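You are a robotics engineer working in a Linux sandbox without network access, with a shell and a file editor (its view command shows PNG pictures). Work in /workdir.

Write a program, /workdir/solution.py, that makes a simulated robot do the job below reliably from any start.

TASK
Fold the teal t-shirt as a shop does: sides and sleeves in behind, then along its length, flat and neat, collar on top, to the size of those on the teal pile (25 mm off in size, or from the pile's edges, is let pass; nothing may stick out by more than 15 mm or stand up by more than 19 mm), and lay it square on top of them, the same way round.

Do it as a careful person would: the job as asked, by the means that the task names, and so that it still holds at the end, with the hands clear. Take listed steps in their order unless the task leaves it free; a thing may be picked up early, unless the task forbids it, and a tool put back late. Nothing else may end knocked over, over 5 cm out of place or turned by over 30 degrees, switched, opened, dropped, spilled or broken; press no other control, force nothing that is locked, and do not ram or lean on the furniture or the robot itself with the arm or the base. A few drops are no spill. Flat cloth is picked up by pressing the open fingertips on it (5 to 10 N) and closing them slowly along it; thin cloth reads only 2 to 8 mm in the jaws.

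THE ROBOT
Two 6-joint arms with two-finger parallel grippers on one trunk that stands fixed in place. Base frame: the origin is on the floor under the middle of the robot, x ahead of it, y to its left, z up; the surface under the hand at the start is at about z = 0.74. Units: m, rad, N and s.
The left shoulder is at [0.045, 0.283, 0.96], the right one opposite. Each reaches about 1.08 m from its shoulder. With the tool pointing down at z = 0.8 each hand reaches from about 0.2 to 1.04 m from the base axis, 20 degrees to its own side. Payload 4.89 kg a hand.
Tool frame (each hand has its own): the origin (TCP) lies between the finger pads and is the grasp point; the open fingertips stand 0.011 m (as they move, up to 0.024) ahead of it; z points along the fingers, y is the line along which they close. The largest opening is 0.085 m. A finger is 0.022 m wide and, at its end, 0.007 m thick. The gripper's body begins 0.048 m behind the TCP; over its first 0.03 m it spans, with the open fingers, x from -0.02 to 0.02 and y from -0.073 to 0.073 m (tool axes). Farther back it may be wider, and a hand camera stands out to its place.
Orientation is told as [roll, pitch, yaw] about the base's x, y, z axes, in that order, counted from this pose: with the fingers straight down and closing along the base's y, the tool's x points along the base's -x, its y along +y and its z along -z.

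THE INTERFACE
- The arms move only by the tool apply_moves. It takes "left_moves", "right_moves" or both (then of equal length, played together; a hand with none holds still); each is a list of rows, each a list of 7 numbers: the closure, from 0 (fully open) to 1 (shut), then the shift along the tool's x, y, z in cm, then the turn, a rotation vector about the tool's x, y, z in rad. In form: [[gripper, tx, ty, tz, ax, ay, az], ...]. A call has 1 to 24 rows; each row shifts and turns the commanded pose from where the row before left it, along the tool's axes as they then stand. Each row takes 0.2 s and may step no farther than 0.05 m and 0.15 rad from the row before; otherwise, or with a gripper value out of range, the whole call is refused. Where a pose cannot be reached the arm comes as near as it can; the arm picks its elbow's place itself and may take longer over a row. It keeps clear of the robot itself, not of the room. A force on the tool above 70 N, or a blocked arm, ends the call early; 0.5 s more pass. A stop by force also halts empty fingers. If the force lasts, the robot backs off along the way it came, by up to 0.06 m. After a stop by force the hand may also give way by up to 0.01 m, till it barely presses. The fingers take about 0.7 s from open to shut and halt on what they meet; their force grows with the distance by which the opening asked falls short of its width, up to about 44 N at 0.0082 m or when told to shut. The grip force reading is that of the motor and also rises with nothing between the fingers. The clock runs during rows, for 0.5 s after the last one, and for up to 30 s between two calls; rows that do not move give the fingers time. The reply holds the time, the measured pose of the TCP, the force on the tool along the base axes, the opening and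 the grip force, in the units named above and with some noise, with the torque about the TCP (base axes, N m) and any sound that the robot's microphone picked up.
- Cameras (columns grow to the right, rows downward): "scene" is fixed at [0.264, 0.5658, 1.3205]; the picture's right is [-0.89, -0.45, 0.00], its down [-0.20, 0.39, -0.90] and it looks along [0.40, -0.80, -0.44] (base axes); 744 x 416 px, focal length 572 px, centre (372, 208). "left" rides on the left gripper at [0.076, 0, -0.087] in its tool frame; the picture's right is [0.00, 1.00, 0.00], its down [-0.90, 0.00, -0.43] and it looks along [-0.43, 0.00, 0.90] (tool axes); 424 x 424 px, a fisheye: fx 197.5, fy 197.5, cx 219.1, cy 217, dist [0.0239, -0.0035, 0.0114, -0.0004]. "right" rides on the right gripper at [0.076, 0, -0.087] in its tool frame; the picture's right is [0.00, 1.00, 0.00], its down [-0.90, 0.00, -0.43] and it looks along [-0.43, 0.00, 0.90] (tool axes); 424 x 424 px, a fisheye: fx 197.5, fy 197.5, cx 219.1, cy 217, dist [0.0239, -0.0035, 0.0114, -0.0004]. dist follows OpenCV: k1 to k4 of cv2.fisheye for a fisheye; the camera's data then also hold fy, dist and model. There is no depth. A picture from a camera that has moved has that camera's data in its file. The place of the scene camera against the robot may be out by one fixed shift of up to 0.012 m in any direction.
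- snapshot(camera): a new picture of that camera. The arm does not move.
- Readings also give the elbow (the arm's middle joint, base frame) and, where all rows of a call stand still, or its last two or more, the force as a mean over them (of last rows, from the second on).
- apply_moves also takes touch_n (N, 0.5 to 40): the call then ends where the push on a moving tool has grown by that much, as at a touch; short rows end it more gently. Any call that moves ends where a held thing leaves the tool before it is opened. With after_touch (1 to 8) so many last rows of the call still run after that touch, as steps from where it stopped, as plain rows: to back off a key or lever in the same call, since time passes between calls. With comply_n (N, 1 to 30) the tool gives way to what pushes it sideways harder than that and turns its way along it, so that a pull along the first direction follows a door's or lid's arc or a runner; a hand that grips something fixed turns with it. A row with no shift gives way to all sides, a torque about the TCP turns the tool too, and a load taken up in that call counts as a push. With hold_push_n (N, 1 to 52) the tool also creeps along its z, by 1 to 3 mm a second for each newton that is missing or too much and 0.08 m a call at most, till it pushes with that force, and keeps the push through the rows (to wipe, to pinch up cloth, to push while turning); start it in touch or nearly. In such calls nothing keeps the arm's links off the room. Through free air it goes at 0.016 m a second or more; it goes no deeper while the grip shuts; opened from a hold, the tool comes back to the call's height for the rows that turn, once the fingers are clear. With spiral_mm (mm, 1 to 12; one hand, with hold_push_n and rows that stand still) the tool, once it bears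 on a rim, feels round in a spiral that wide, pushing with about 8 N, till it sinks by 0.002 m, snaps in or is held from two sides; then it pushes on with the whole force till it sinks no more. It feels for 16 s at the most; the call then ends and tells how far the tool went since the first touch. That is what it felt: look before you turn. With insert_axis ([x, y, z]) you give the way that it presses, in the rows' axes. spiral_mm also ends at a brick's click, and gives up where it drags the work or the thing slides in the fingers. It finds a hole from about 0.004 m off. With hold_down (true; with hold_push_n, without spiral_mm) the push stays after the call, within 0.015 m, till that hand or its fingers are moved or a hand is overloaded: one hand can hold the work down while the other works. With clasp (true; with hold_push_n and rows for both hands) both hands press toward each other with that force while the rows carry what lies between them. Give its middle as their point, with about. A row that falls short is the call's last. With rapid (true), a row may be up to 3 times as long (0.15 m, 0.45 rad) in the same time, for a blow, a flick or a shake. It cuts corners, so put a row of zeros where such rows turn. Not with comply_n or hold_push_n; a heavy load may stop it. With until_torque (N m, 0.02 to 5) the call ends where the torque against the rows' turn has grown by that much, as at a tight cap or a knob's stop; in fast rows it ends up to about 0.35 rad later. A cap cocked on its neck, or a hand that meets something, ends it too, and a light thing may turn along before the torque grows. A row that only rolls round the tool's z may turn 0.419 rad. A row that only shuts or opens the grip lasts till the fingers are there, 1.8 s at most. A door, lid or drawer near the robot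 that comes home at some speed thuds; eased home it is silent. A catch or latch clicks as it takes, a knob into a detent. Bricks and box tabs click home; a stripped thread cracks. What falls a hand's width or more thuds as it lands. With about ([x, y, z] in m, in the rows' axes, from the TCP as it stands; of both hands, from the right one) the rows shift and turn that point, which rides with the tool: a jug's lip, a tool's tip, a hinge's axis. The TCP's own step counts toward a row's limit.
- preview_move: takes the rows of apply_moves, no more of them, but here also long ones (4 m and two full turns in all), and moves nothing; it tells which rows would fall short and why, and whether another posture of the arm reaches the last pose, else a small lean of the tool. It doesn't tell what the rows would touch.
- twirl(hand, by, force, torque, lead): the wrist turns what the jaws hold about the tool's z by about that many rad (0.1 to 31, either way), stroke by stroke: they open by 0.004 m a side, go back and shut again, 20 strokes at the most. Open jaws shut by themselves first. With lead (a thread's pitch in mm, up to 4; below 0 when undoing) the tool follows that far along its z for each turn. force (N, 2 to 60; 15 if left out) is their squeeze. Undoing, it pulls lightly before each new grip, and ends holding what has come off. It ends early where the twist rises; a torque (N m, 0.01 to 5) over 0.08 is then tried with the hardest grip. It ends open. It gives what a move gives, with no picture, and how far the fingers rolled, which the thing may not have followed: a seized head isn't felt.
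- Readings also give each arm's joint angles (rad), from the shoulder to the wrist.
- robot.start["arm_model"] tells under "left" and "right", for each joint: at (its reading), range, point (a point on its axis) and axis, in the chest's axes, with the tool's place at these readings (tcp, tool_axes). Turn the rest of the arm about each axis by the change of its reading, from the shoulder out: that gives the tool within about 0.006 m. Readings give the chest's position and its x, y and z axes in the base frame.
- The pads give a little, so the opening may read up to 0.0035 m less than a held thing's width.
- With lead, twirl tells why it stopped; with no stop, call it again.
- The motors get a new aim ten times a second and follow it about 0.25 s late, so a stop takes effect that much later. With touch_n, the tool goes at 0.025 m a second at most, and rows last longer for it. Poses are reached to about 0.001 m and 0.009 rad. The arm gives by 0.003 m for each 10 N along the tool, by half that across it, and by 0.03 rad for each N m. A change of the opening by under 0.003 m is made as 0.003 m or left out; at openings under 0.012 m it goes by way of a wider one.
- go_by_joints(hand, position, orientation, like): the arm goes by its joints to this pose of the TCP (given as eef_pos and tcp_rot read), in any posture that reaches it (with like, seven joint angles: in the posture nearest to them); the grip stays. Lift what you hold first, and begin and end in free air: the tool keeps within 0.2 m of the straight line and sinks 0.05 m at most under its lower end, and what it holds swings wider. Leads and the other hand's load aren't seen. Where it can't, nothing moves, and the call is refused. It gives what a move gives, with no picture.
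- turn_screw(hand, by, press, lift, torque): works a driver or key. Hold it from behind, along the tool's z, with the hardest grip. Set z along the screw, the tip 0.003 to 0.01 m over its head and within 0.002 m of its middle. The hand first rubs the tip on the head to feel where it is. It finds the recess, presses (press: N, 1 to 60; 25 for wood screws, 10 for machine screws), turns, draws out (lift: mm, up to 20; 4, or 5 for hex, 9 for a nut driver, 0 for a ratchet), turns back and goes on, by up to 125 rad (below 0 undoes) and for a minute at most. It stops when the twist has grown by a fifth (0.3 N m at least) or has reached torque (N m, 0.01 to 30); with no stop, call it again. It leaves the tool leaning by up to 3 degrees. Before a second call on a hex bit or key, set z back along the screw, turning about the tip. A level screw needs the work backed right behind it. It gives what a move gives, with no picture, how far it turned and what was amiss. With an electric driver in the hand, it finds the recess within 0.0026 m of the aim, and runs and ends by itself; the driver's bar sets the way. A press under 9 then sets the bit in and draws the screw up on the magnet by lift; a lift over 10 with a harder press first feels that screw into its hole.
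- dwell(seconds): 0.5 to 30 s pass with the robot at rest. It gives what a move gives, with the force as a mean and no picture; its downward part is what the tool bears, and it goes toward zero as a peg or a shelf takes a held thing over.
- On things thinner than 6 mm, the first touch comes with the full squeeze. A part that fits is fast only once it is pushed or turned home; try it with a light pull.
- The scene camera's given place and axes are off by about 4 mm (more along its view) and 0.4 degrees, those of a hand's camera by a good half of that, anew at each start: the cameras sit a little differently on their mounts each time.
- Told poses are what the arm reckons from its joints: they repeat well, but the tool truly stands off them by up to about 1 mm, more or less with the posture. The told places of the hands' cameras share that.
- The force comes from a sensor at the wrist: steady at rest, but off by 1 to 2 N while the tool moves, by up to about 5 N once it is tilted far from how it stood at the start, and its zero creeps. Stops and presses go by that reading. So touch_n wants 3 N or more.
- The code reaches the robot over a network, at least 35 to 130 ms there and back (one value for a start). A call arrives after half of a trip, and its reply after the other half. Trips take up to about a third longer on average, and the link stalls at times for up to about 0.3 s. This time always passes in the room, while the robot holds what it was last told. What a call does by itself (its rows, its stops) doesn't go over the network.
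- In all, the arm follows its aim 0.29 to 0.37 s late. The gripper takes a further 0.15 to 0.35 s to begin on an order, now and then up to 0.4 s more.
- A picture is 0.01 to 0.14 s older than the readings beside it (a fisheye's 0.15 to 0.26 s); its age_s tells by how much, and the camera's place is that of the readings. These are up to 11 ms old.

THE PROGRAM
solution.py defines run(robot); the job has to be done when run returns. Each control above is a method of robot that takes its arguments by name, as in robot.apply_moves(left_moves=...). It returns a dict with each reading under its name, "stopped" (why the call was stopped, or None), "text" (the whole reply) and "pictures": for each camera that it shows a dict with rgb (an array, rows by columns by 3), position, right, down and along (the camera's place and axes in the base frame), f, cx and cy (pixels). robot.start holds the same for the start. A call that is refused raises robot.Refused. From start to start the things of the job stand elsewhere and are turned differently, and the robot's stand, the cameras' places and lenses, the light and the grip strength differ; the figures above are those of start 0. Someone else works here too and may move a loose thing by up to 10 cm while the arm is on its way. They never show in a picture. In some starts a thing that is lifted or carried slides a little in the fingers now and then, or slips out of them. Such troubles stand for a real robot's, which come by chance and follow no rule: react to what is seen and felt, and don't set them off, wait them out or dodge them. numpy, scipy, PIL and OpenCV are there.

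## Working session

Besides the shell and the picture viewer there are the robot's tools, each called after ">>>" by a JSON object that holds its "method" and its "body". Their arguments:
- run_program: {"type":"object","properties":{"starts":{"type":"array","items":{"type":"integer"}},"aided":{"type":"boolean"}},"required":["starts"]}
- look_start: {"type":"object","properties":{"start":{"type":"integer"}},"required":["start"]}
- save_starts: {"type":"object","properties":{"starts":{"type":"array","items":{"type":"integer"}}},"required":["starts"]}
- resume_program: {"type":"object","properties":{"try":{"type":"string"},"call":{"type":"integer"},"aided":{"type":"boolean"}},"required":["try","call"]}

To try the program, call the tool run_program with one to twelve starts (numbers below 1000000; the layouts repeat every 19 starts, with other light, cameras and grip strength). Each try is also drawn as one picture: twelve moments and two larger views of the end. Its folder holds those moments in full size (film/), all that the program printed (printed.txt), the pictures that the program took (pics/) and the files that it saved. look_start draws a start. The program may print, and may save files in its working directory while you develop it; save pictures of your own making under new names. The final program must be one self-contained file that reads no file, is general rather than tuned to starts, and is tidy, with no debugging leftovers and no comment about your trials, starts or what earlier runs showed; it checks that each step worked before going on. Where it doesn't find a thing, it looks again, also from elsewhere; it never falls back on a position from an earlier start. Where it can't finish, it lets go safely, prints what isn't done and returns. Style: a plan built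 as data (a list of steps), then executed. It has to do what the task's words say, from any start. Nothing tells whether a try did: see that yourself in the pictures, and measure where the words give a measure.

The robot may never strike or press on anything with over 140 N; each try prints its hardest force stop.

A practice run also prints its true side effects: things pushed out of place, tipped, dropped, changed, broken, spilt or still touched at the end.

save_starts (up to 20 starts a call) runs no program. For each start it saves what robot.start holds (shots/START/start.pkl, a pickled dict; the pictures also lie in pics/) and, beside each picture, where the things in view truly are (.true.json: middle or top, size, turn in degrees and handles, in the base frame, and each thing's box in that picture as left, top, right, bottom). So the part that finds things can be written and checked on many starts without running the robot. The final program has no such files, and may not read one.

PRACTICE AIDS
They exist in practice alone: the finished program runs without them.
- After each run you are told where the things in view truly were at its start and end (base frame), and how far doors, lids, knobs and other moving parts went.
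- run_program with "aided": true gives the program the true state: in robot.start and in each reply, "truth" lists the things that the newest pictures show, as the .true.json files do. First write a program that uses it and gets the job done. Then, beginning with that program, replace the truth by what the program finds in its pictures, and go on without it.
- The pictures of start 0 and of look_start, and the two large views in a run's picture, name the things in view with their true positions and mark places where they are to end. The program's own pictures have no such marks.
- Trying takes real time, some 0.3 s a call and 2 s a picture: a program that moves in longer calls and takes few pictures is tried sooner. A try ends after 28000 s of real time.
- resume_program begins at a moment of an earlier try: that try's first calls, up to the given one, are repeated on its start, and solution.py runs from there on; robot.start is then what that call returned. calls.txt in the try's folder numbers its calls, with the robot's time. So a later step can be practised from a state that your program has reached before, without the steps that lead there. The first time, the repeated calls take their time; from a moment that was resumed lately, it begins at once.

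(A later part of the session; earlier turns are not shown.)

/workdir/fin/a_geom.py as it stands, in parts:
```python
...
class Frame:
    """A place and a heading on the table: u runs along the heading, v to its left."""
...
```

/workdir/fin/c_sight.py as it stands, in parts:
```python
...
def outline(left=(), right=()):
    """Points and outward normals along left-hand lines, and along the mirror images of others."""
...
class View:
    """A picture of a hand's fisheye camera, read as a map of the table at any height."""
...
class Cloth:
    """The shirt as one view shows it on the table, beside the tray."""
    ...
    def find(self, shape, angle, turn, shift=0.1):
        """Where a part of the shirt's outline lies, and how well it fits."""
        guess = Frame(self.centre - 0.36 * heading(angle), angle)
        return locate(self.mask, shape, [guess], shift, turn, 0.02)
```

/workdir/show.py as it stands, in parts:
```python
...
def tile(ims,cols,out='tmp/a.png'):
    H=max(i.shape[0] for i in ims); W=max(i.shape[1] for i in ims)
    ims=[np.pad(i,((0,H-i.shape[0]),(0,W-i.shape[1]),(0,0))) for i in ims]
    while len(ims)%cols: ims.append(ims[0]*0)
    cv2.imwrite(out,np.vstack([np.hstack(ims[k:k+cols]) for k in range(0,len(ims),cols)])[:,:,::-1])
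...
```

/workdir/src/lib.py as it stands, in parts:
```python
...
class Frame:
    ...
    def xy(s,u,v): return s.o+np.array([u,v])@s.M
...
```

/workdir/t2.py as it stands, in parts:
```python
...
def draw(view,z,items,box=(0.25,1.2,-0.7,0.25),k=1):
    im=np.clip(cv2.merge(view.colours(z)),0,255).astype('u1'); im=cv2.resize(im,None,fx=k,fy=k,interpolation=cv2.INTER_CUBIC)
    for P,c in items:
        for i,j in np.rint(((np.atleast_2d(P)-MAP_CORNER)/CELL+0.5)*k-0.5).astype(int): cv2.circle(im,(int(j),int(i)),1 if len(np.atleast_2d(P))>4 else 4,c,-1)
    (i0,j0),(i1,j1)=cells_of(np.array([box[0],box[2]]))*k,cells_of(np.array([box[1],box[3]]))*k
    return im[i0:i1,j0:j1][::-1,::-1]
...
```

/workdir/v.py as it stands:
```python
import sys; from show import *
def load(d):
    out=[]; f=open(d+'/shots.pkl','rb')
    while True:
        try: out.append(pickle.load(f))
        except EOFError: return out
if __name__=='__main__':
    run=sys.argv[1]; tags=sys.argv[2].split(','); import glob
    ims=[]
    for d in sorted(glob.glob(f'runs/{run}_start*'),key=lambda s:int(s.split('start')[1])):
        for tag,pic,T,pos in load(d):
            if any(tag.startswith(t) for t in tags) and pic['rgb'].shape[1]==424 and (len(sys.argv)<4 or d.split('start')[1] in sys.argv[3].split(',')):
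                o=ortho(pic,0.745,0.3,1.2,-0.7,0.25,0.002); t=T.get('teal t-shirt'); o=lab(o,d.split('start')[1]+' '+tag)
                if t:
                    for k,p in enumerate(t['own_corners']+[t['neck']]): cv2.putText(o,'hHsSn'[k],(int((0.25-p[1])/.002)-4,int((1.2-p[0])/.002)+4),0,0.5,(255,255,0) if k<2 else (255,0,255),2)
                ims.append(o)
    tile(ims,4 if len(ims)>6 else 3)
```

```bash
cd /workdir; cat mock.py; ls runs src; cat runs/020_start2/log.txt | cut -c1-260; nproc
```

```text
"""kinematic dry run: joint limits, reach, rough arm-arm distance"""
import sys,pickle,numpy as np; sys.path.insert(0,'src'); from kin import Chain
from scipy.spatial.transform import Rotation as Rot
DOWN=np.diag([-1.,1,-1])
def segd(a,b,c,d):
    t=np.linspace(0,1,12)[:,None]; P=a+(b-a)*t; Q=c+(d-c)*t; return np.linalg.norm(P[:,None]-Q[None],axis=2).min()
class Mock:
    class Refused(Exception): pass
    def __init__(s,start=0):
        s.start=pickle.load(open(f'shots/{start}/start.pkl','rb')); s.ch={h:Chain(s.start['arm_model'][h],np.array(s.start['chest position'])) for h in ('left','right')}
        s.q={h:c.at.copy() for h,c in s.ch.items()}; s.pose={h:c.fk(c.at)[:2] for h,c in s.ch.items()}; s.gap={h:0.085 for h in s.ch}; s.t=0; s.quiet=False
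    def read(s):
        r=dict(time_s=s.t,stopped=None,text='')
        for h in s.ch:
            p,R=s.pose[h]; r.update({h+'_eef_pos':list(p.round(4)),h+'_tcp_rot':list(Rot.from_matrix(R@DOWN).as_euler('xyz')),h+'_force':[0,0,0],h+'_finger_gap':max(s.gap[h],0.003),h+'_joint angles':list(np.insert(s.q[h],2,0))})
        return r
    def apply_moves(s,left_moves=None,right_moves=None,**k):
        rows={h:r for h,r in (('left',left_moves),('right',right_moves)) if r is not None}; n=len(next(iter(rows.values()))); assert n<=24; bad=[]; near=9
        for i in range(n):
            for h,r in rows.items():
                row=np.array(r[i]); assert np.linalg.norm(row[1:4])<=(15 if k.get('rapid') else 5) and np.linalg.norm(row[4:])<=(0.45 if k.get('rapid') else 0.15),row
                p,R=s.pose[h]; p=p+R@row[1:4]/100; R=R@Rot.from_rotvec(row[4:]).as_matrix(); s.pose[h]=(p,R); s.gap[h]=0.085*(1-row[0]); s.q[h],ok=s.ch[h].ik(p,R,s.q[h])
                if not ok: bad.append((h,i,tuple(p.round(2)),tuple(s.q[h].round(2))))
            sk={h:np.vstack([s.ch[h].fk(s.q[h])[2][1:],s.pose[h][0]]) for h in s.ch}
            d=min(segd(*sk['left'][a:a+2],*sk['right'][b:b+2]) for a in range(5) for b in range(5))
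            if d<near: near,where=d,(i,tuple(s.pose['left'][0].round(2)),tuple(s.pose['right'][0].round(2)))
        s.t+=0.2*n+0.7
        if not s.quiet and (bad or near<0.2): print('t %.1f'%s.t,'BAD' if bad else '',str(bad[:1]).replace('np.float64',''),len(bad),'near %.3f'%near,str(where).replace('np.float64',''))
        return s.read()
    def preview_move(s,**k): return dict(text='every row is in reach')
    def snapshot(s,camera): return dict(s.read(),pictures=s.start['pictures'])
def rect(x0,x1,y0,y1): return np.stack(np.meshgrid(np.arange(x0,x1,0.002),np.arange(y0,y1,0.002)),-1).reshape(-1,2)
def dry(shapes,pre=None):
    import os; g={}; exec(open('solution.py').read(),g); r=Mock(); g['log']=lambda *a:None; g['snap']=lambda rig,c,tag='':tag; g['cloth_pts']=lambda tag,**k:shapes[tag]
    if pre:
        g['setup'](r); pre(g); r.start={**r.start,**r.read()}
    g['run'](r); print('end',r.t); return g,r
def hemhold(g): g['m'](dict(left=g['To']((0.6,0.05,1.44),0.),right=g['To']((0.6,-0.43,1.44),0.)))
runs:
002_start0
003_start0
004_start1
004_start10
004_start11
004_start12
004_start2
004_start3
004_start4
004_start5
004_start6
004_start7
004_start8
004_start9
005_start1
005_start6
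006_start0
006_start1
006_start2
006_start3
006_start4
006_start5
007_start0
007_start1
007_start2
007_start3
007_start4
007_start5
008_start2
009_start1
010_start0
010_start1
010_start2
010_start3
010_start4
010_start5
011_start2
012_start2
013_start2
014_start2
015_start2
016_start0
017_start2
018_start2
019_start2
020_start2
021_start0

src:
base.py
cam.py
exp1.py
exp2.py
exp3.py
kin.py
lib.py
p1.py
p2.py
r1.py
r2.py
r3.py
r4.py
r5.py
r6.py
[87]  86.9 rows 19 dt 4.6 ('l', [0.9988, 0.0973, 0.7793], [-0.6, -1.7, -0.1], 0.0036) ('r', [1.0025, -0.3758, 0.7795], [0.4, 2.8, 0.6], 0.0027)   
[133]  89.7 rows 3 dt 2.8 ('l', [0.9901, 0.101, 0.8349], [-0.3, 0.6, -0.5], 0.0248) ('r', [1.0003, -0.3753, 0.8384], [0.5, 0.1, 0.1], 0.0248)   
[137]  91.8 rows 7 dt 2.1 ('l', [0.4998, 0.4026, 1.1021], [0.0, 0.0, -0.3], 0.0853) ('r', [0.6793, -0.2008, 1.2393], [0.1, 0.2, -0.2], 0.0853)   
[139]   SNAP flat right [[1.016, -0.377, 0.742], [0.994, 0.091, 0.742], [0.509, 0.135, 0.688], [0.469, -0.397, 0.751]] [0.369, -0.088, 0.728] 0.88 0.768
[139] body [ 1.02705485 -0.13495465] -4.682901446607962 -0.6747029497355889
[139] nip left [1.00445363 0.00435559] -0.14832761011318193 0.55
[139] nip right [0.40431478 0.05351568] -1.652528375584611 -0.3
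[249]  99.8 rows 10 dt 8.0 ('l', [0.9922, 0.0089, 0.77], [-1.9, 0.7, 6.8], 0.0048) ('r', [0.4027, 0.0442, 0.768], [2.6, 0.2, 9.7], 0.0024)   
[249] nipped [0.0048, 0.0024] [[-1.9, 0.7, 6.8], [2.6, 0.2, 9.7]]
[385] 106.6 rows 26 dt 6.8 ('l', [0.905, 0.091, 1.279], [-1.0, -1.2, -1.2], 0.0048) ('r', [0.9067, -0.5134, 1.2804], [-0.1, 1.5, -0.5], 0.002)   
[481] 110.7 rows 17 dt 4.1 ('l', [0.4406, 0.087, 0.7789], [0.1, -0.4, 0.9], 0.0048) ('r', [0.4377, -0.5166, 0.7808], [0.0, 0.8, 0.5], 0.002)   
[510] 112.6 rows 3 dt 1.9 ('l', [0.4324, 0.0868, 0.8374], [-0.3, 0.6, -0.3], 0.0248) ('r', [0.4305, -0.5164, 0.8389], [0.9, -0.4, -0.7], 0.0252)   
[518] 114.7 rows 7 dt 2.1 ('l', [0.4996, 0.4022, 1.1012], [-0.4, 0.2, -0.2], 0.0848) ('r', [0.6795, -0.2004, 1.2387], [0.9, 0.2, -0.4], 0.0853)   
[520]   SNAP tuckA right [[0.799, 0.104, 0.742], [0.493, 0.09, 0.748], [0.608, -0.398, 0.741], [0.896, -0.398, 0.741]] [0.558, -0.556, 0.745] 0.73 0.777
[520] G [ 0.56085185 -0.215     ] 1.573909869847359
[520] nip left [0.69687798 0.09799641] -1.567682783742434 0.0
[520] nip right [ 0.69872119 -0.49399767] 1.573909869847359 0.0
[632] 122.1 rows 8 dt 7.4 ('l', [0.6972, 0.1002, 0.7672], [-0.8, -0.1, 6.6], 0.0036) ('r', [0.6961, -0.4983, 0.767], [-0.7, 0.6, 6.9], 0.004)   
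[632] nipped [0.0036, 0.004] [[-0.8, -0.1, 6.6], [-0.7, 0.6, 6.9]]
[758] 126.8 rows 20 dt 4.7 ('l', [0.7102, 0.103, 0.7804], [-0.3, -0.7, 0.8], 0.0036) ('r', [0.7095, -0.4992, 0.7806], [0.2, 0.0, 0.8], 0.004)   
[794] 128.7 rows 3 dt 1.9 ('l', [0.7171, 0.1031, 0.8394], [0.0, -0.7, 0.1], 0.0256) ('r', [0.7162, -0.4993, 0.8388], [0.0, 0.1, -0.1], 0.0252)   
[802] 130.8 rows 7 dt 2.1 ('l', [0.4992, 0.4021, 1.1011], [-0.2, 0.6, 0.0], 0.0853) ('r', [0.6789, -0.2003, 1.2386], [0.4, -0.2, 0.5], 0.0853)   
[803]   SNAP tuckB right [[0.63, 0.112, 0.742], [0.498, 0.087, 0.748], [0.572, -0.391, 0.756], [0.52, -0.439, 0.746]] [0.578, -0.552, 0.744] 0.53 0.774
[807] 132.4 rows 4 dt 1.6 ('l', [0.4996, 0.452, 1.1021], [0.0, -0.1, -0.2], 0.0853) ('r', [0.5286, -0.2962, 1.1201], [0.4, -0.1, -0.5], 0.0853)   
[808]   SNAP st_tuckB right [[0.63, 0.112, 0.742], [0.498, 0.087, 0.748], [0.572, -0.391, 0.756], [0.52, -0.439, 0.746]] [0.578, -0.552, 0.744] 0.53 0.774
[810] 133.8 rows 3 dt 1.4 ('l', [0.4999, 0.4523, 1.1017], [-0.2, 0.1, 0.1], 0.0853) ('r', [0.589, -0.2163, 1.1196], [0.6, -0.2, 0.1], 0.0853)   
[812]   SNAP st_tuckB right [[0.63, 0.112, 0.742], [0.498, 0.087, 0.748], [0.572, -0.391, 0.756], [0.52, -0.439, 0.746]] [0.578, -0.552, 0.744] 0.53 0.774
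[814] 135.3 rows 3 dt 1.5 ('l', [0.4995, 0.4524, 1.1016], [-0.3, 0.4, 0.2], 0.0853) ('r', [0.5285, -0.1359, 1.119], [0.6, 0.0, 0.3], 0.0853)   
[816]   SNAP st_tuckB right [[0.63, 0.112, 0.742], [0.498, 0.087, 0.748], [0.572, -0.391, 0.756], [0.52, -0.439, 0.746]] [0.578, -0.552, 0.744] 0.53 0.774
[816] body [0.55659632 0.12392459] 89.90576311543421 -0.678013471156586
[816] strip [0.68234118 0.2952167 ]
[816] nip left [ 0.65798967 -0.18225606] -0.001644743912495028 0.0
[816] nip right [ 0.44998373 -0.18191394] -0.001644743912494917 0.0
[934] 141.0 rows 10 dt 5.7 ('l', [0.6578, -0.1807, 0.7693], [-0.9, -0.2, 8.5], 0.0068) ('r', [0.4483, -0.1845, 0.7683], [0.3, -1.6, 10.9], 0.0064)   
[934] nipped [0.0068, 0.0064] [[-0.9, -0.2, 8.5], [0.3, -1.6, 10.9]]
[1167] 149.6 rows 35 dt 8.6 ('l', [0.5181, 0.0079, 0.7868], [0.0, 0.6, 0.3], 0.0052) ('r', [0.516, -0.2078, 0.7864], [0.6, 0.1, -0.1], 0.006)   
[1201] 151.3 rows 3 dt 1.7 ('l', [0.5081, 0.0072, 0.8434], [-0.3, 0.8, -0.6], 0.0252) ('r', [0.5061, -0.2082, 0.8433], [0.4, -0.1, -1.0], 0.0248)   
[1210] 153.4 rows 7 dt 2.1 ('l', [0.4994, 0.4017, 1.1012], [-0.1, 0.0, -0.4], 0.0848) ('r', [0.6794, -0.2008, 1.2395], [0.3, 0.0, -0.1], 0.0853)   
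[1212]   SNAP packet right [[0.729, 0.044, 0.742], [0.766, -0.175, 0.744], [0.743, -0.125, 0.742], [0.738, -0.057, 0.743]] [0.877, -0.119, 0.745] 0.34 0.795
[1214] 155.0 rows 4 dt 1.6 ('l', [0.4995, 0.4519, 1.1014], [0.4, -0.1, 0.1], 0.0848) ('r', [0.6483, -0.1816, 1.0492], [0.5, -0.4, 0.7], 0.0853)   
[1216]   SNAP st_packet right [[0.729, 0.044, 0.742], [0.766, -0.175, 0.744], [0.743, -0.125, 0.742], [0.738, -0.057, 0.743]] [0.877, -0.119, 0.745] 0.34 0.795
[1218] 156.4 rows 3 dt 1.4 ('l', [0.4995, 0.4521, 1.1013], [0.0, 0.5, 0.0], 0.0848) ('r', [0.7086, -0.1013, 1.0488], [0.8, 0.2, -0.4], 0.0853)   
[1220]   SNAP st_packet right [[0.729, 0.044, 0.742], [0.766, -0.175, 0.744], [0.743, -0.125, 0.742], [0.738, -0.057, 0.743]] [0.877, -0.119, 0.745] 0.34 0.795
[1222] 158.0 rows 3 dt 1.6 ('l', [0.4997, 0.4514, 1.1017], [0.0, 0.0, 0.2], 0.0848) ('r', [0.6492, -0.0218, 1.0482], [1.1, -0.4, 0.2], 0.0853)   
[1223]   SNAP st_packet right [[0.729, 0.044, 0.742], [0.766, -0.175, 0.744], [0.743, -0.125, 0.742], [0.738, -0.057, 0.743]] [0.877, -0.119, 0.745] 0.34 0.795
2
```

```bash
cd /workdir; python3 q.py 020_start2 >/dev/null; cp tmp/a.png tmp/c.png; python3 v.py 007 drag1,drag2,laid0,laid1; cat show.py src/cam.py
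```

```text
import sys,pickle,cv2,numpy as np; sys.path.insert(0,'src')
from cam import *
def tile(ims,cols,out='tmp/a.png'):
    H=max(i.shape[0] for i in ims); W=max(i.shape[1] for i in ims)
    ims=[np.pad(i,((0,H-i.shape[0]),(0,W-i.shape[1]),(0,0))) for i in ims]
    while len(ims)%cols: ims.append(ims[0]*0)
    cv2.imwrite(out,np.vstack([np.hstack(ims[k:k+cols]) for k in range(0,len(ims),cols)])[:,:,::-1])
def lab(im,t):
    im=np.ascontiguousarray(im).copy(); cv2.putText(im,t,(4,16),0,0.55,(255,0,0),2); return im
def marks(im,pic,T):
    t=T.get('teal t-shirt')
    if t:
        for k,p in enumerate(t['own_corners']+[t['neck']]):
            u,v=project(pic,p); cv2.putText(im,'hHsSn'[k],(int(u)-4,int(v)+4),0,0.4,(255,255,0) if k<2 else (255,0,255),1)
    return im
import numpy as np, cv2
def project(pic, P):
    d = np.asarray(P, float) - pic['position']
    x, y, z = d @ pic['right'], d @ pic['down'], d @ pic['along']
    if pic.get('model') == 'fisheye':
        r = np.hypot(x, y) + 1e-12; th = np.arctan2(r, z); k = pic['dist']; t2 = th * th
        td = th * (1 + t2 * (k[0] + t2 * (k[1] + t2 * (k[2] + t2 * k[3]))))
        return pic['cx'] + pic['f'] * td * x / r, pic['cy'] + pic['fy'] * td * y / r
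    return pic['cx'] + pic['f'] * x / z, pic['cy'] + pic['f'] * y / z
def ortho(pic, z=0.74, x0=0.3, x1=1.2, y0=-1.2, y1=0.2, res=0.0015):
    X, Y = np.meshgrid(np.arange(x1, x0, -res), np.arange(y1, y0, -res), indexing='ij')
    u, v = project(pic, np.stack([X, Y, np.full_like(X, z)], -1))
    return cv2.remap(pic['rgb'], u.astype('f4'), v.astype('f4'), cv2.INTER_CUBIC)
```

View /workdir/tmp/c.png

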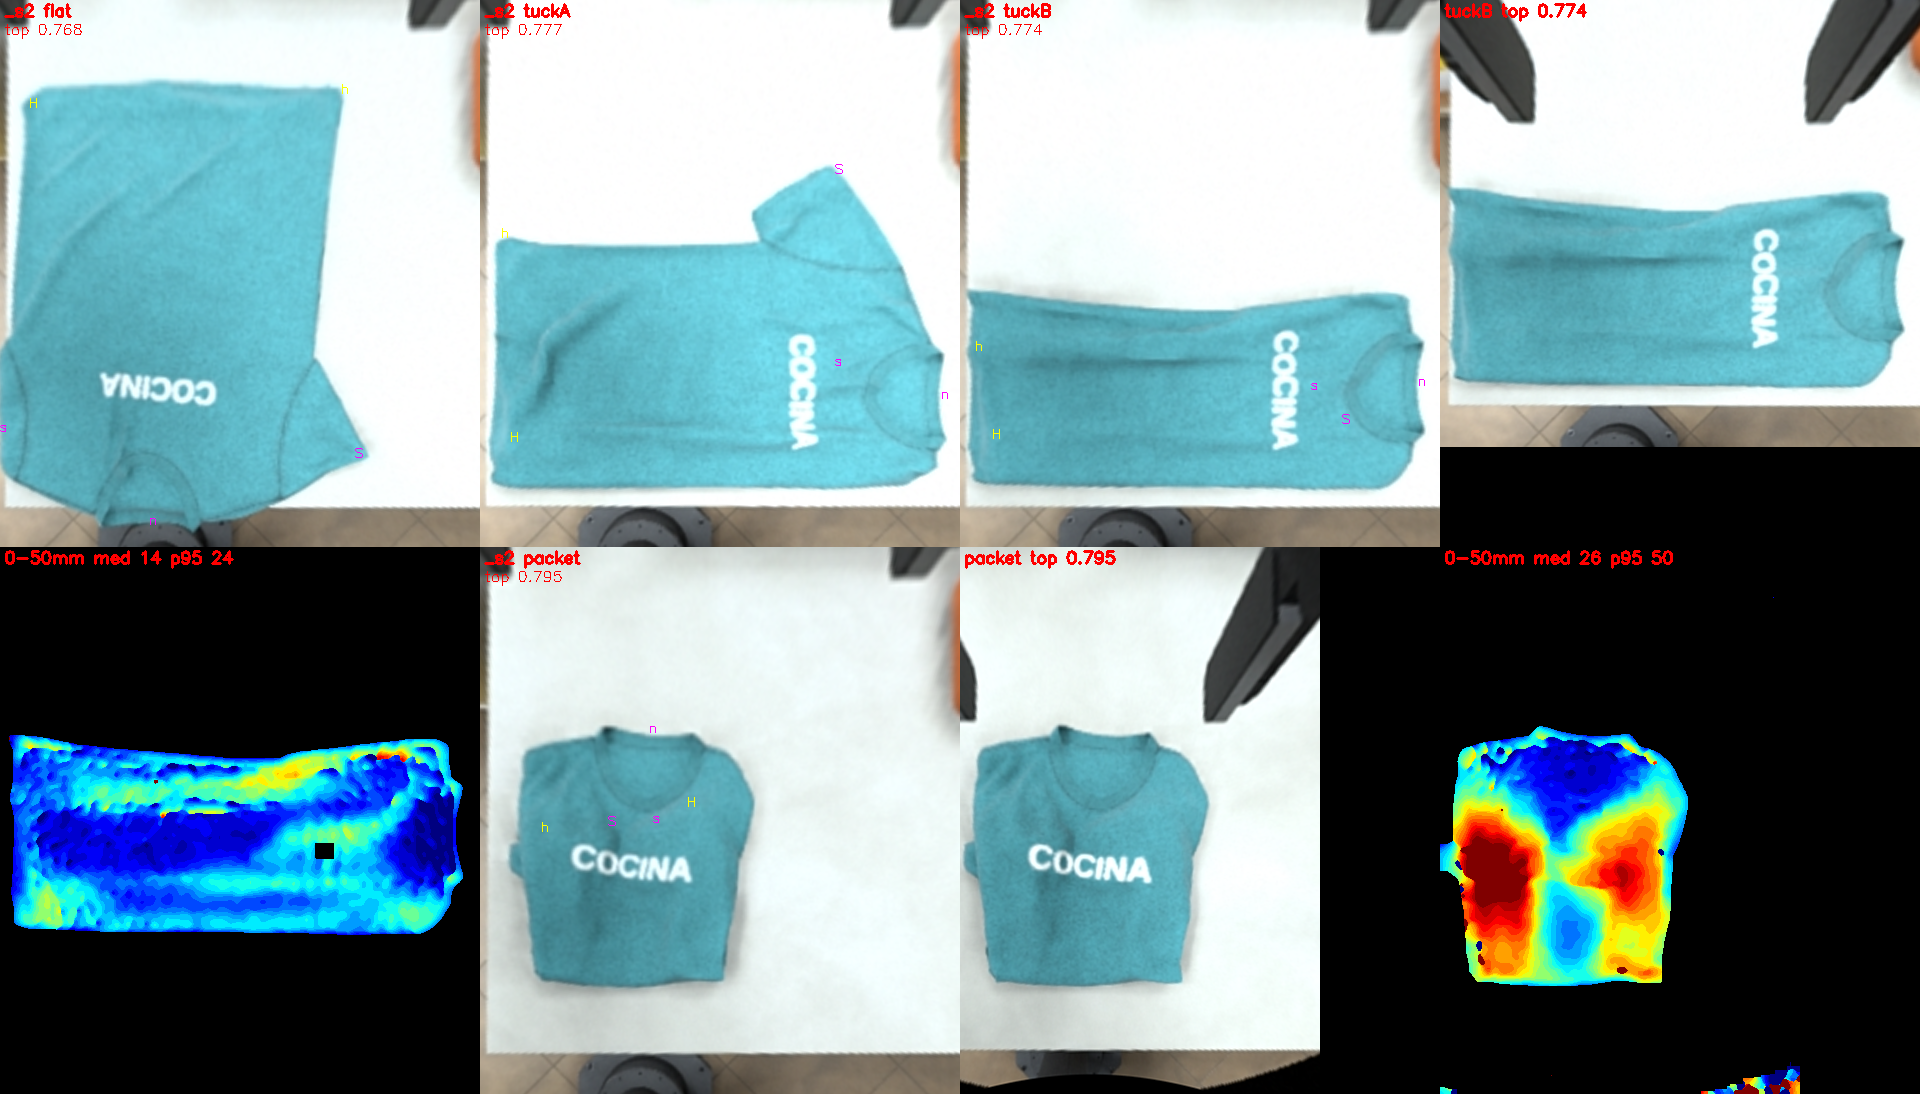

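View /workdir/tmp/a.png

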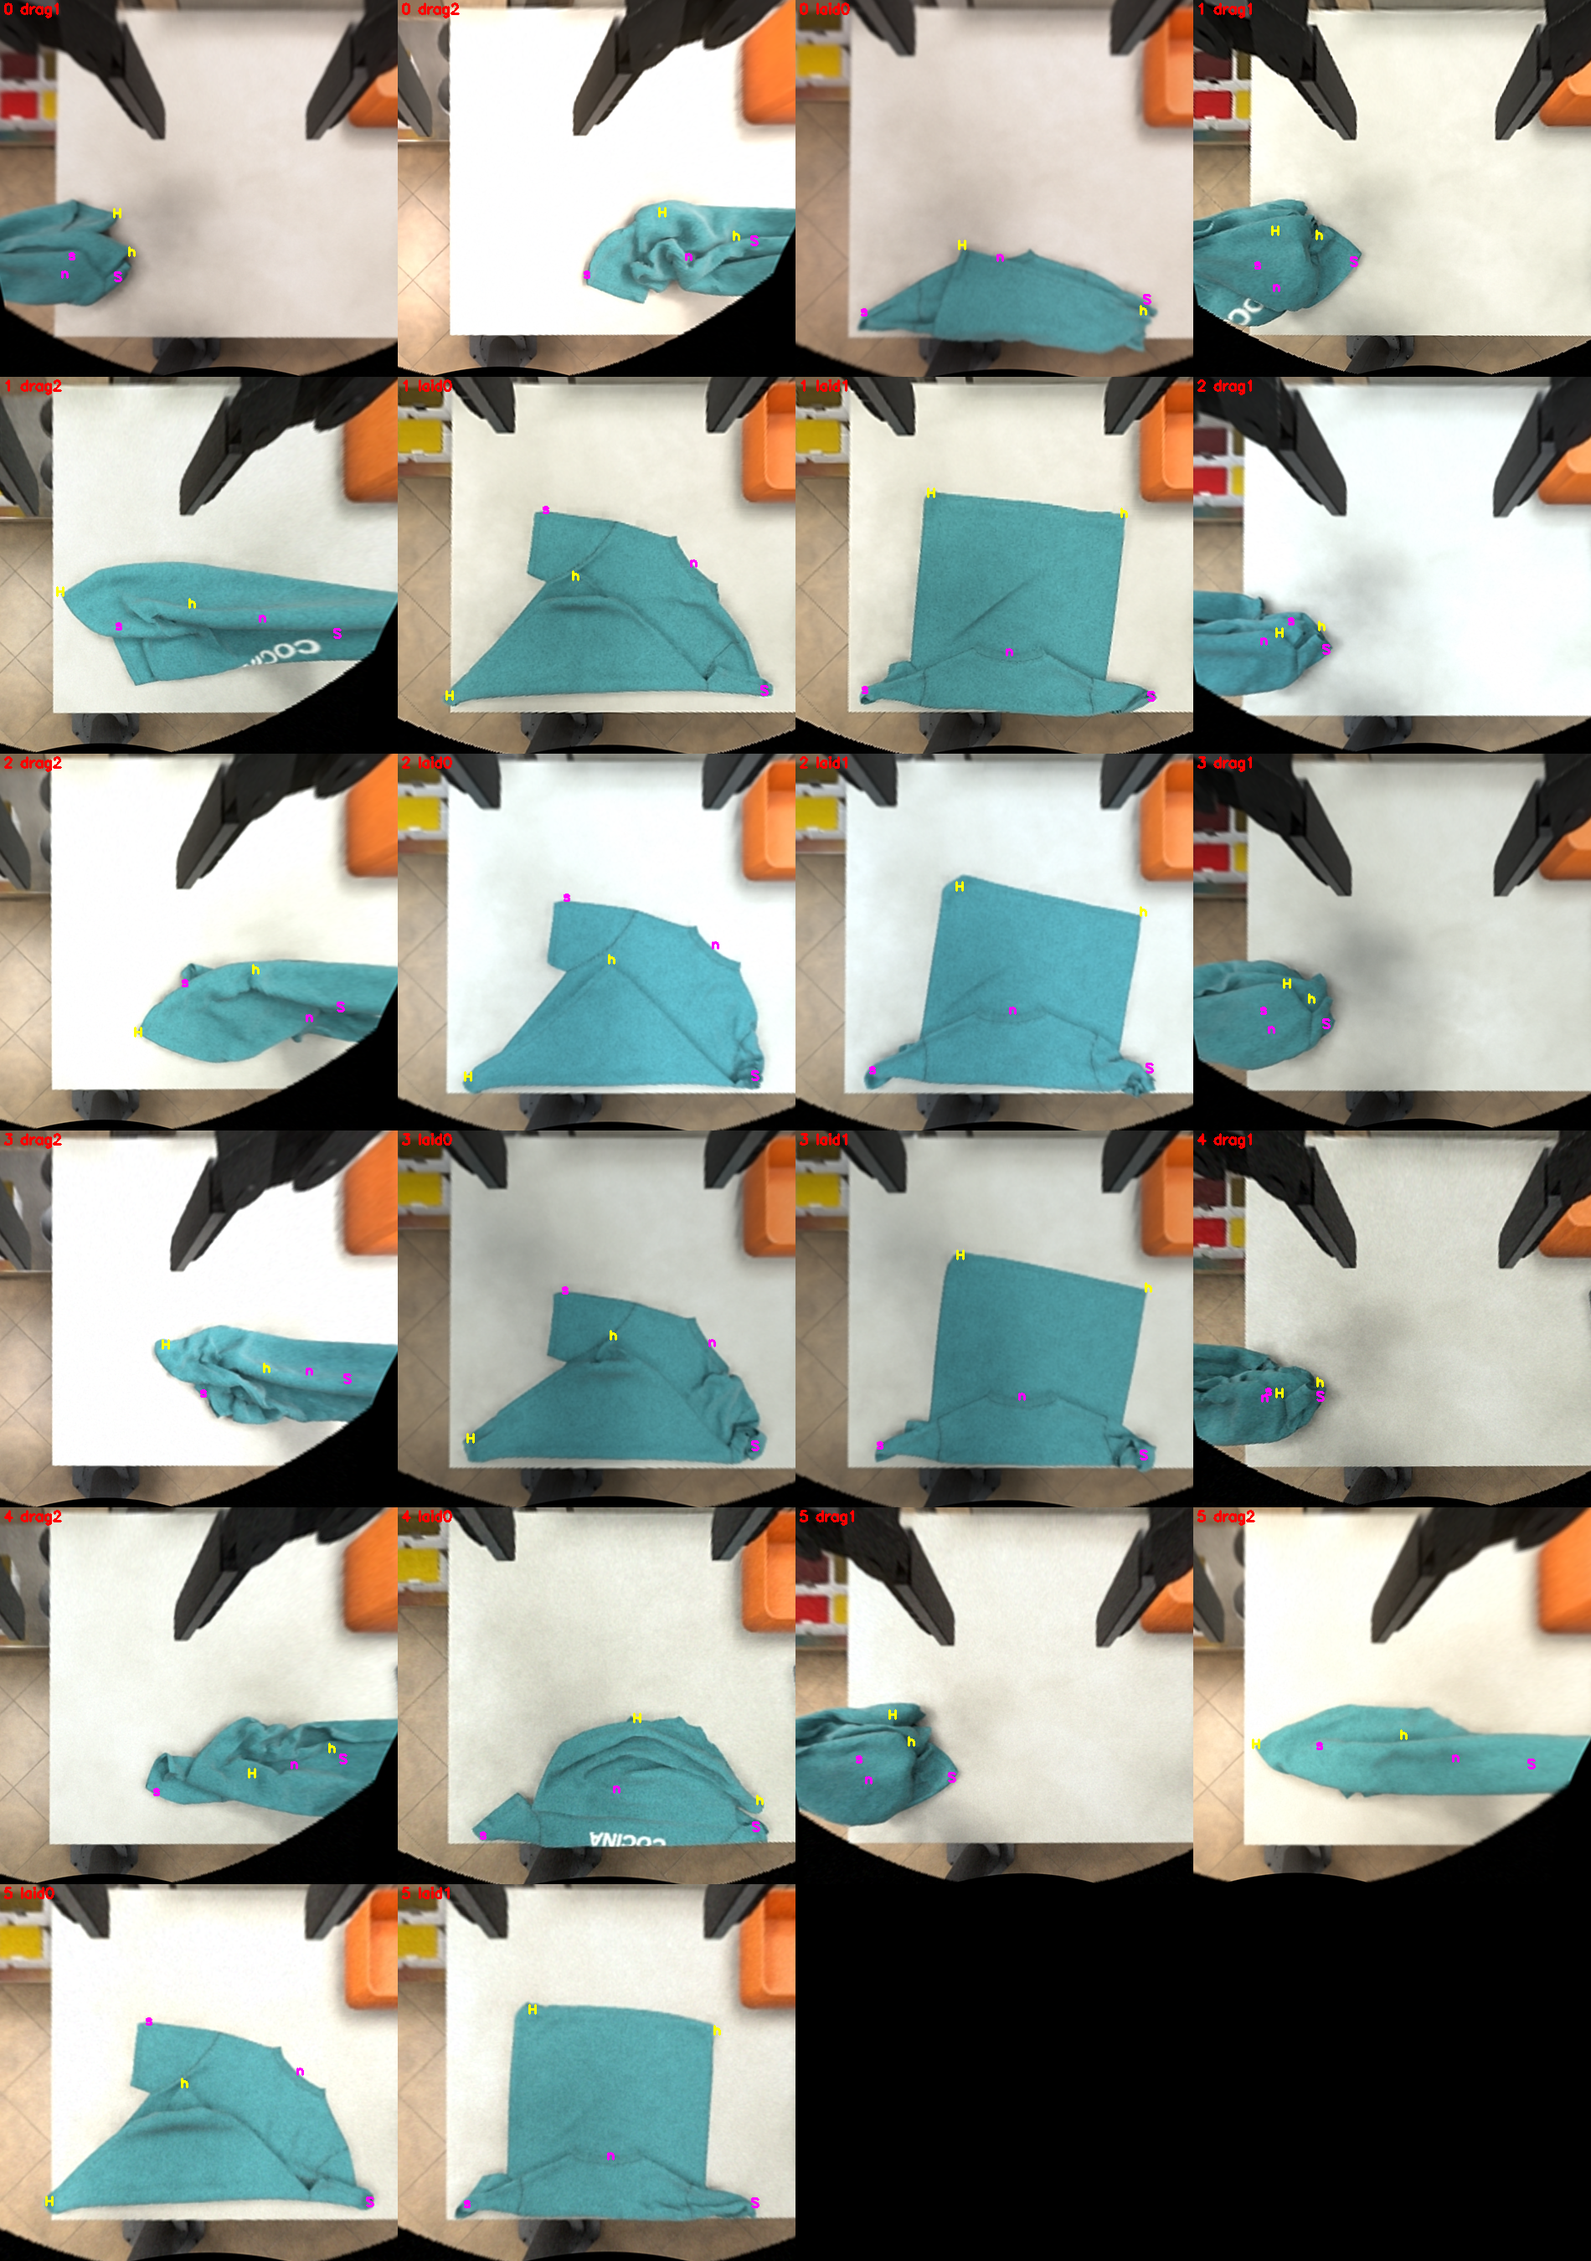

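```bash
cd /workdir; ls runs/020_start2 runs/021_start0; sed -n 30,36p runs/020_start2/calls.txt | cut -c1-400; grep -h -o "\['[A-Za-z].*\]$" runs/*/log.txt | sed 's/[0-9.]\+/N/g' | sort | uniq -c | sort -rn | head -12 | cut -c1-420; grep -rh "joints allow" runs/*/printed.txt runs/*/log.txt | head -2 | cut -c1-600; head -c 1500 runs/021_start0/log.txt
```

```text
runs/020_start2:
calls.txt
film
film.png
log.txt
pics
printed.txt
shots.pkl
solution.py

runs/021_start0:
calls.txt
film
film.png
log.txt
pics
printed.txt
solution.py
30 82.3 s snapshot
31 86.9 s apply_moves
32 89.7 s apply_moves
33 91.8 s apply_moves
34 91.9 s snapshot
35 92.2 s preview_move
36 99.8 s apply_moves
     15 ['left', 'right'] stopped in row N (left hand): the force on the tool changed by as much as was asked; the commanded pose now lies on the row's line, as far along as the tool got ["stopped in row N (left hand): the force on the tool changed by as much as was asked; the commanded pose now lies on the row's line, as far along as the tool got"]
      2 ['left', 'right'] stopped in row N (right hand): the force on the tool changed by as much as was asked; the commanded pose now lies on the row's line, as far along as the tool got ["stopped in row N (right hand): the force on the tool changed by as much as was asked; the commanded pose now lies on the row's line, as far along as the tool got"]
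      1 ['stopped in row N (right hand): the held thing left the tool; the commanded pose is now the measured one']
      1 ['right']  ['right hand out of reach, approached as far as the arm can: row N (row N: the arm would meet the other arm; short by N m and N rad)']
      1 ['left', 'right'] stopped in row N (left hand): the held thing left the tool; the commanded pose is now the measured one ['stopped in row N (left hand): the held thing left the tool; the commanded pose is now the measured one']
      1 ['left', 'right']  ['right hand out of reach, approached as far as the arm can: row N (row N: the arm would meet the other arm; short by N m and N rad)']
      1 ['left', 'right']  ['right hand out of reach, approached as far as the arm can: row N (row N: joint N at its end (N is at the shoulder); short by N m and N rad)']
      1 ['left', 'right']  ['left hand out of reach, approached as far as the arm can: row N (row N: joint N at its end (N is at the shoulder); short by N m and N rad)']
      1 ['left hand out of reach, approached as far as the arm can: row N (row N: joint N at its end (N is at the shoulder); short by N m and N rad)']
right joints allow a turn about the tool's z of: [2.793, -3.142]
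chest axes: [[1.0, 0.0001, 0.0], [-0.0001, 1.0, 0.0], [0.0, 0.0, 1.0]] ['stopped', 'text', 'time_s', 'left_eef_pos', 'left_tcp_rot', 'left_force', 'left_moment', 'left_finger_gap', 'left_grasp_force', 'left_joint angles', 'left_elbow', 'right_eef_pos', 'right_tcp_rot', 'right_force', 'right_moment', 'right_finger_gap', 'right_grasp_force', 'right_joint angles', 'right_elbow', 'right hand out of reach, approached as far as the arm can', "right joints allow a turn about the tool's z of", 'chest position', 'chest axes', 'truth', 'pictures'] [] 2.9374046325683594
[1]   1.1 rows 2 dt 1.1 ('l', [0.6, 0.0997, 1.1498], [0.2, 0.5, -0.3], 0.0853) ('r', [0.6002, -0.3494, 1.1494], [0.1, -0.2, -0.6], 0.0853)   
[1] preview right hand would fall short: row 3 (row 3: the arm would meet the other arm; short by 0.135 m and 0.0 rad; another posture of the arm reaches the last pose)
[2] preview right hand would fall short: row 3 (row 3: the arm would meet the other arm; short by 0.111 m and 0.087 rad; another posture of the arm reaches the last pose)
[2] CR 0.89 (np.float64(-0.13), np.float64(0.65)) [(0, False), (0.3, False)]
[2] preview right hand would fall short: row 3 (row 3: the arm would meet the other arm; short by 0.099 m and 0.0 rad; another posture of the arm reaches the last pose)
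[3] preview right hand would fall short: row 3 (row 3: the arm would meet the other arm; short by 0.06 m and 0.052 rad; another posture of the arm reaches the last pose)
[3] CR 0.91 (np.float64(-0.25), np.float64(0.7)) [(0, False), (0.3, False)]
[3] CR 0.93 (np.float64(-0.49), np.float64(0.75)) [(0, True), (0.3, True)]
[5] CL 0.91 (np.float64(0.0), np.float64(0.0)) [(0, 0, True), (0.4, -0.5, True), (0.7, -0.6, True), (0.5, -1.2, True), (0.75, -1.2, True)]
[5] preview left hand would fall short: row 3 (row 3: joint 3 at its end (1 is at the shoulder); short by 0.037 m and 0.0 rad; no clear posture reaches the last pose from here; it does with the tool turned by [-0.367, -0.367, 0.0] rad about the base axes)
[7] CL 0.95 (np.float64(-0.0), np.float64(0.0)) [(0, 0, 
```

```bash
cd /workdir; cat > t3.py <<'E'
from t2 import *
far=Frame((0.6,-0.95),0); ims=[]
for d in ['007_start%d'%k for k in range(6)]+['010_start%d'%k for k in range(6)]:
    for t,p,T,_ in load('runs/'+d):
        if t=='laid0':
            v=View(p); 
            try: c=Cloth(v,far)
            except Setback: continue
            t0=time.time(); res=[]
            for side in (1,-1):
                sh=outline(*([[SLEEVE,SHOULDER],[SHOULDER]][::side])); f,s=c.find(sh,-side*0.65,0.45,0.14); res.append((s,side,f,sh))
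            s,side,f,sh=max(res,key=lambda r:r[0])
            ims.append(lab(draw(v,0.746,[(f.xy(sh[0]),(255,0,0)),(c.print,(255,255,0))]),'%s %.2f %.2f %d %.1f'%(d[2:].replace('start',''),res[0][0],res[1][0],len(c.print),time.time()-t0)))
        if t=='laid1':
            v=View(p)
            try: c=Cloth(v,far)
            except Setback: continue
            sh=outline(*[[HEM,[(0,0.228),(0.25,0.228)]]]*2); f,s=c.find(sh,np.pi,0.4)
            ims.append(lab(draw(v,0.746,[(f.xy(sh[0]),(255,0,0)),(c.print,(255,255,0))]),'%s %.2f %d'%(d[2:].replace('start',''),s,len(c.print))))
tile(ims,5)
E
python3 t3.py
```

```text
(no output)
```

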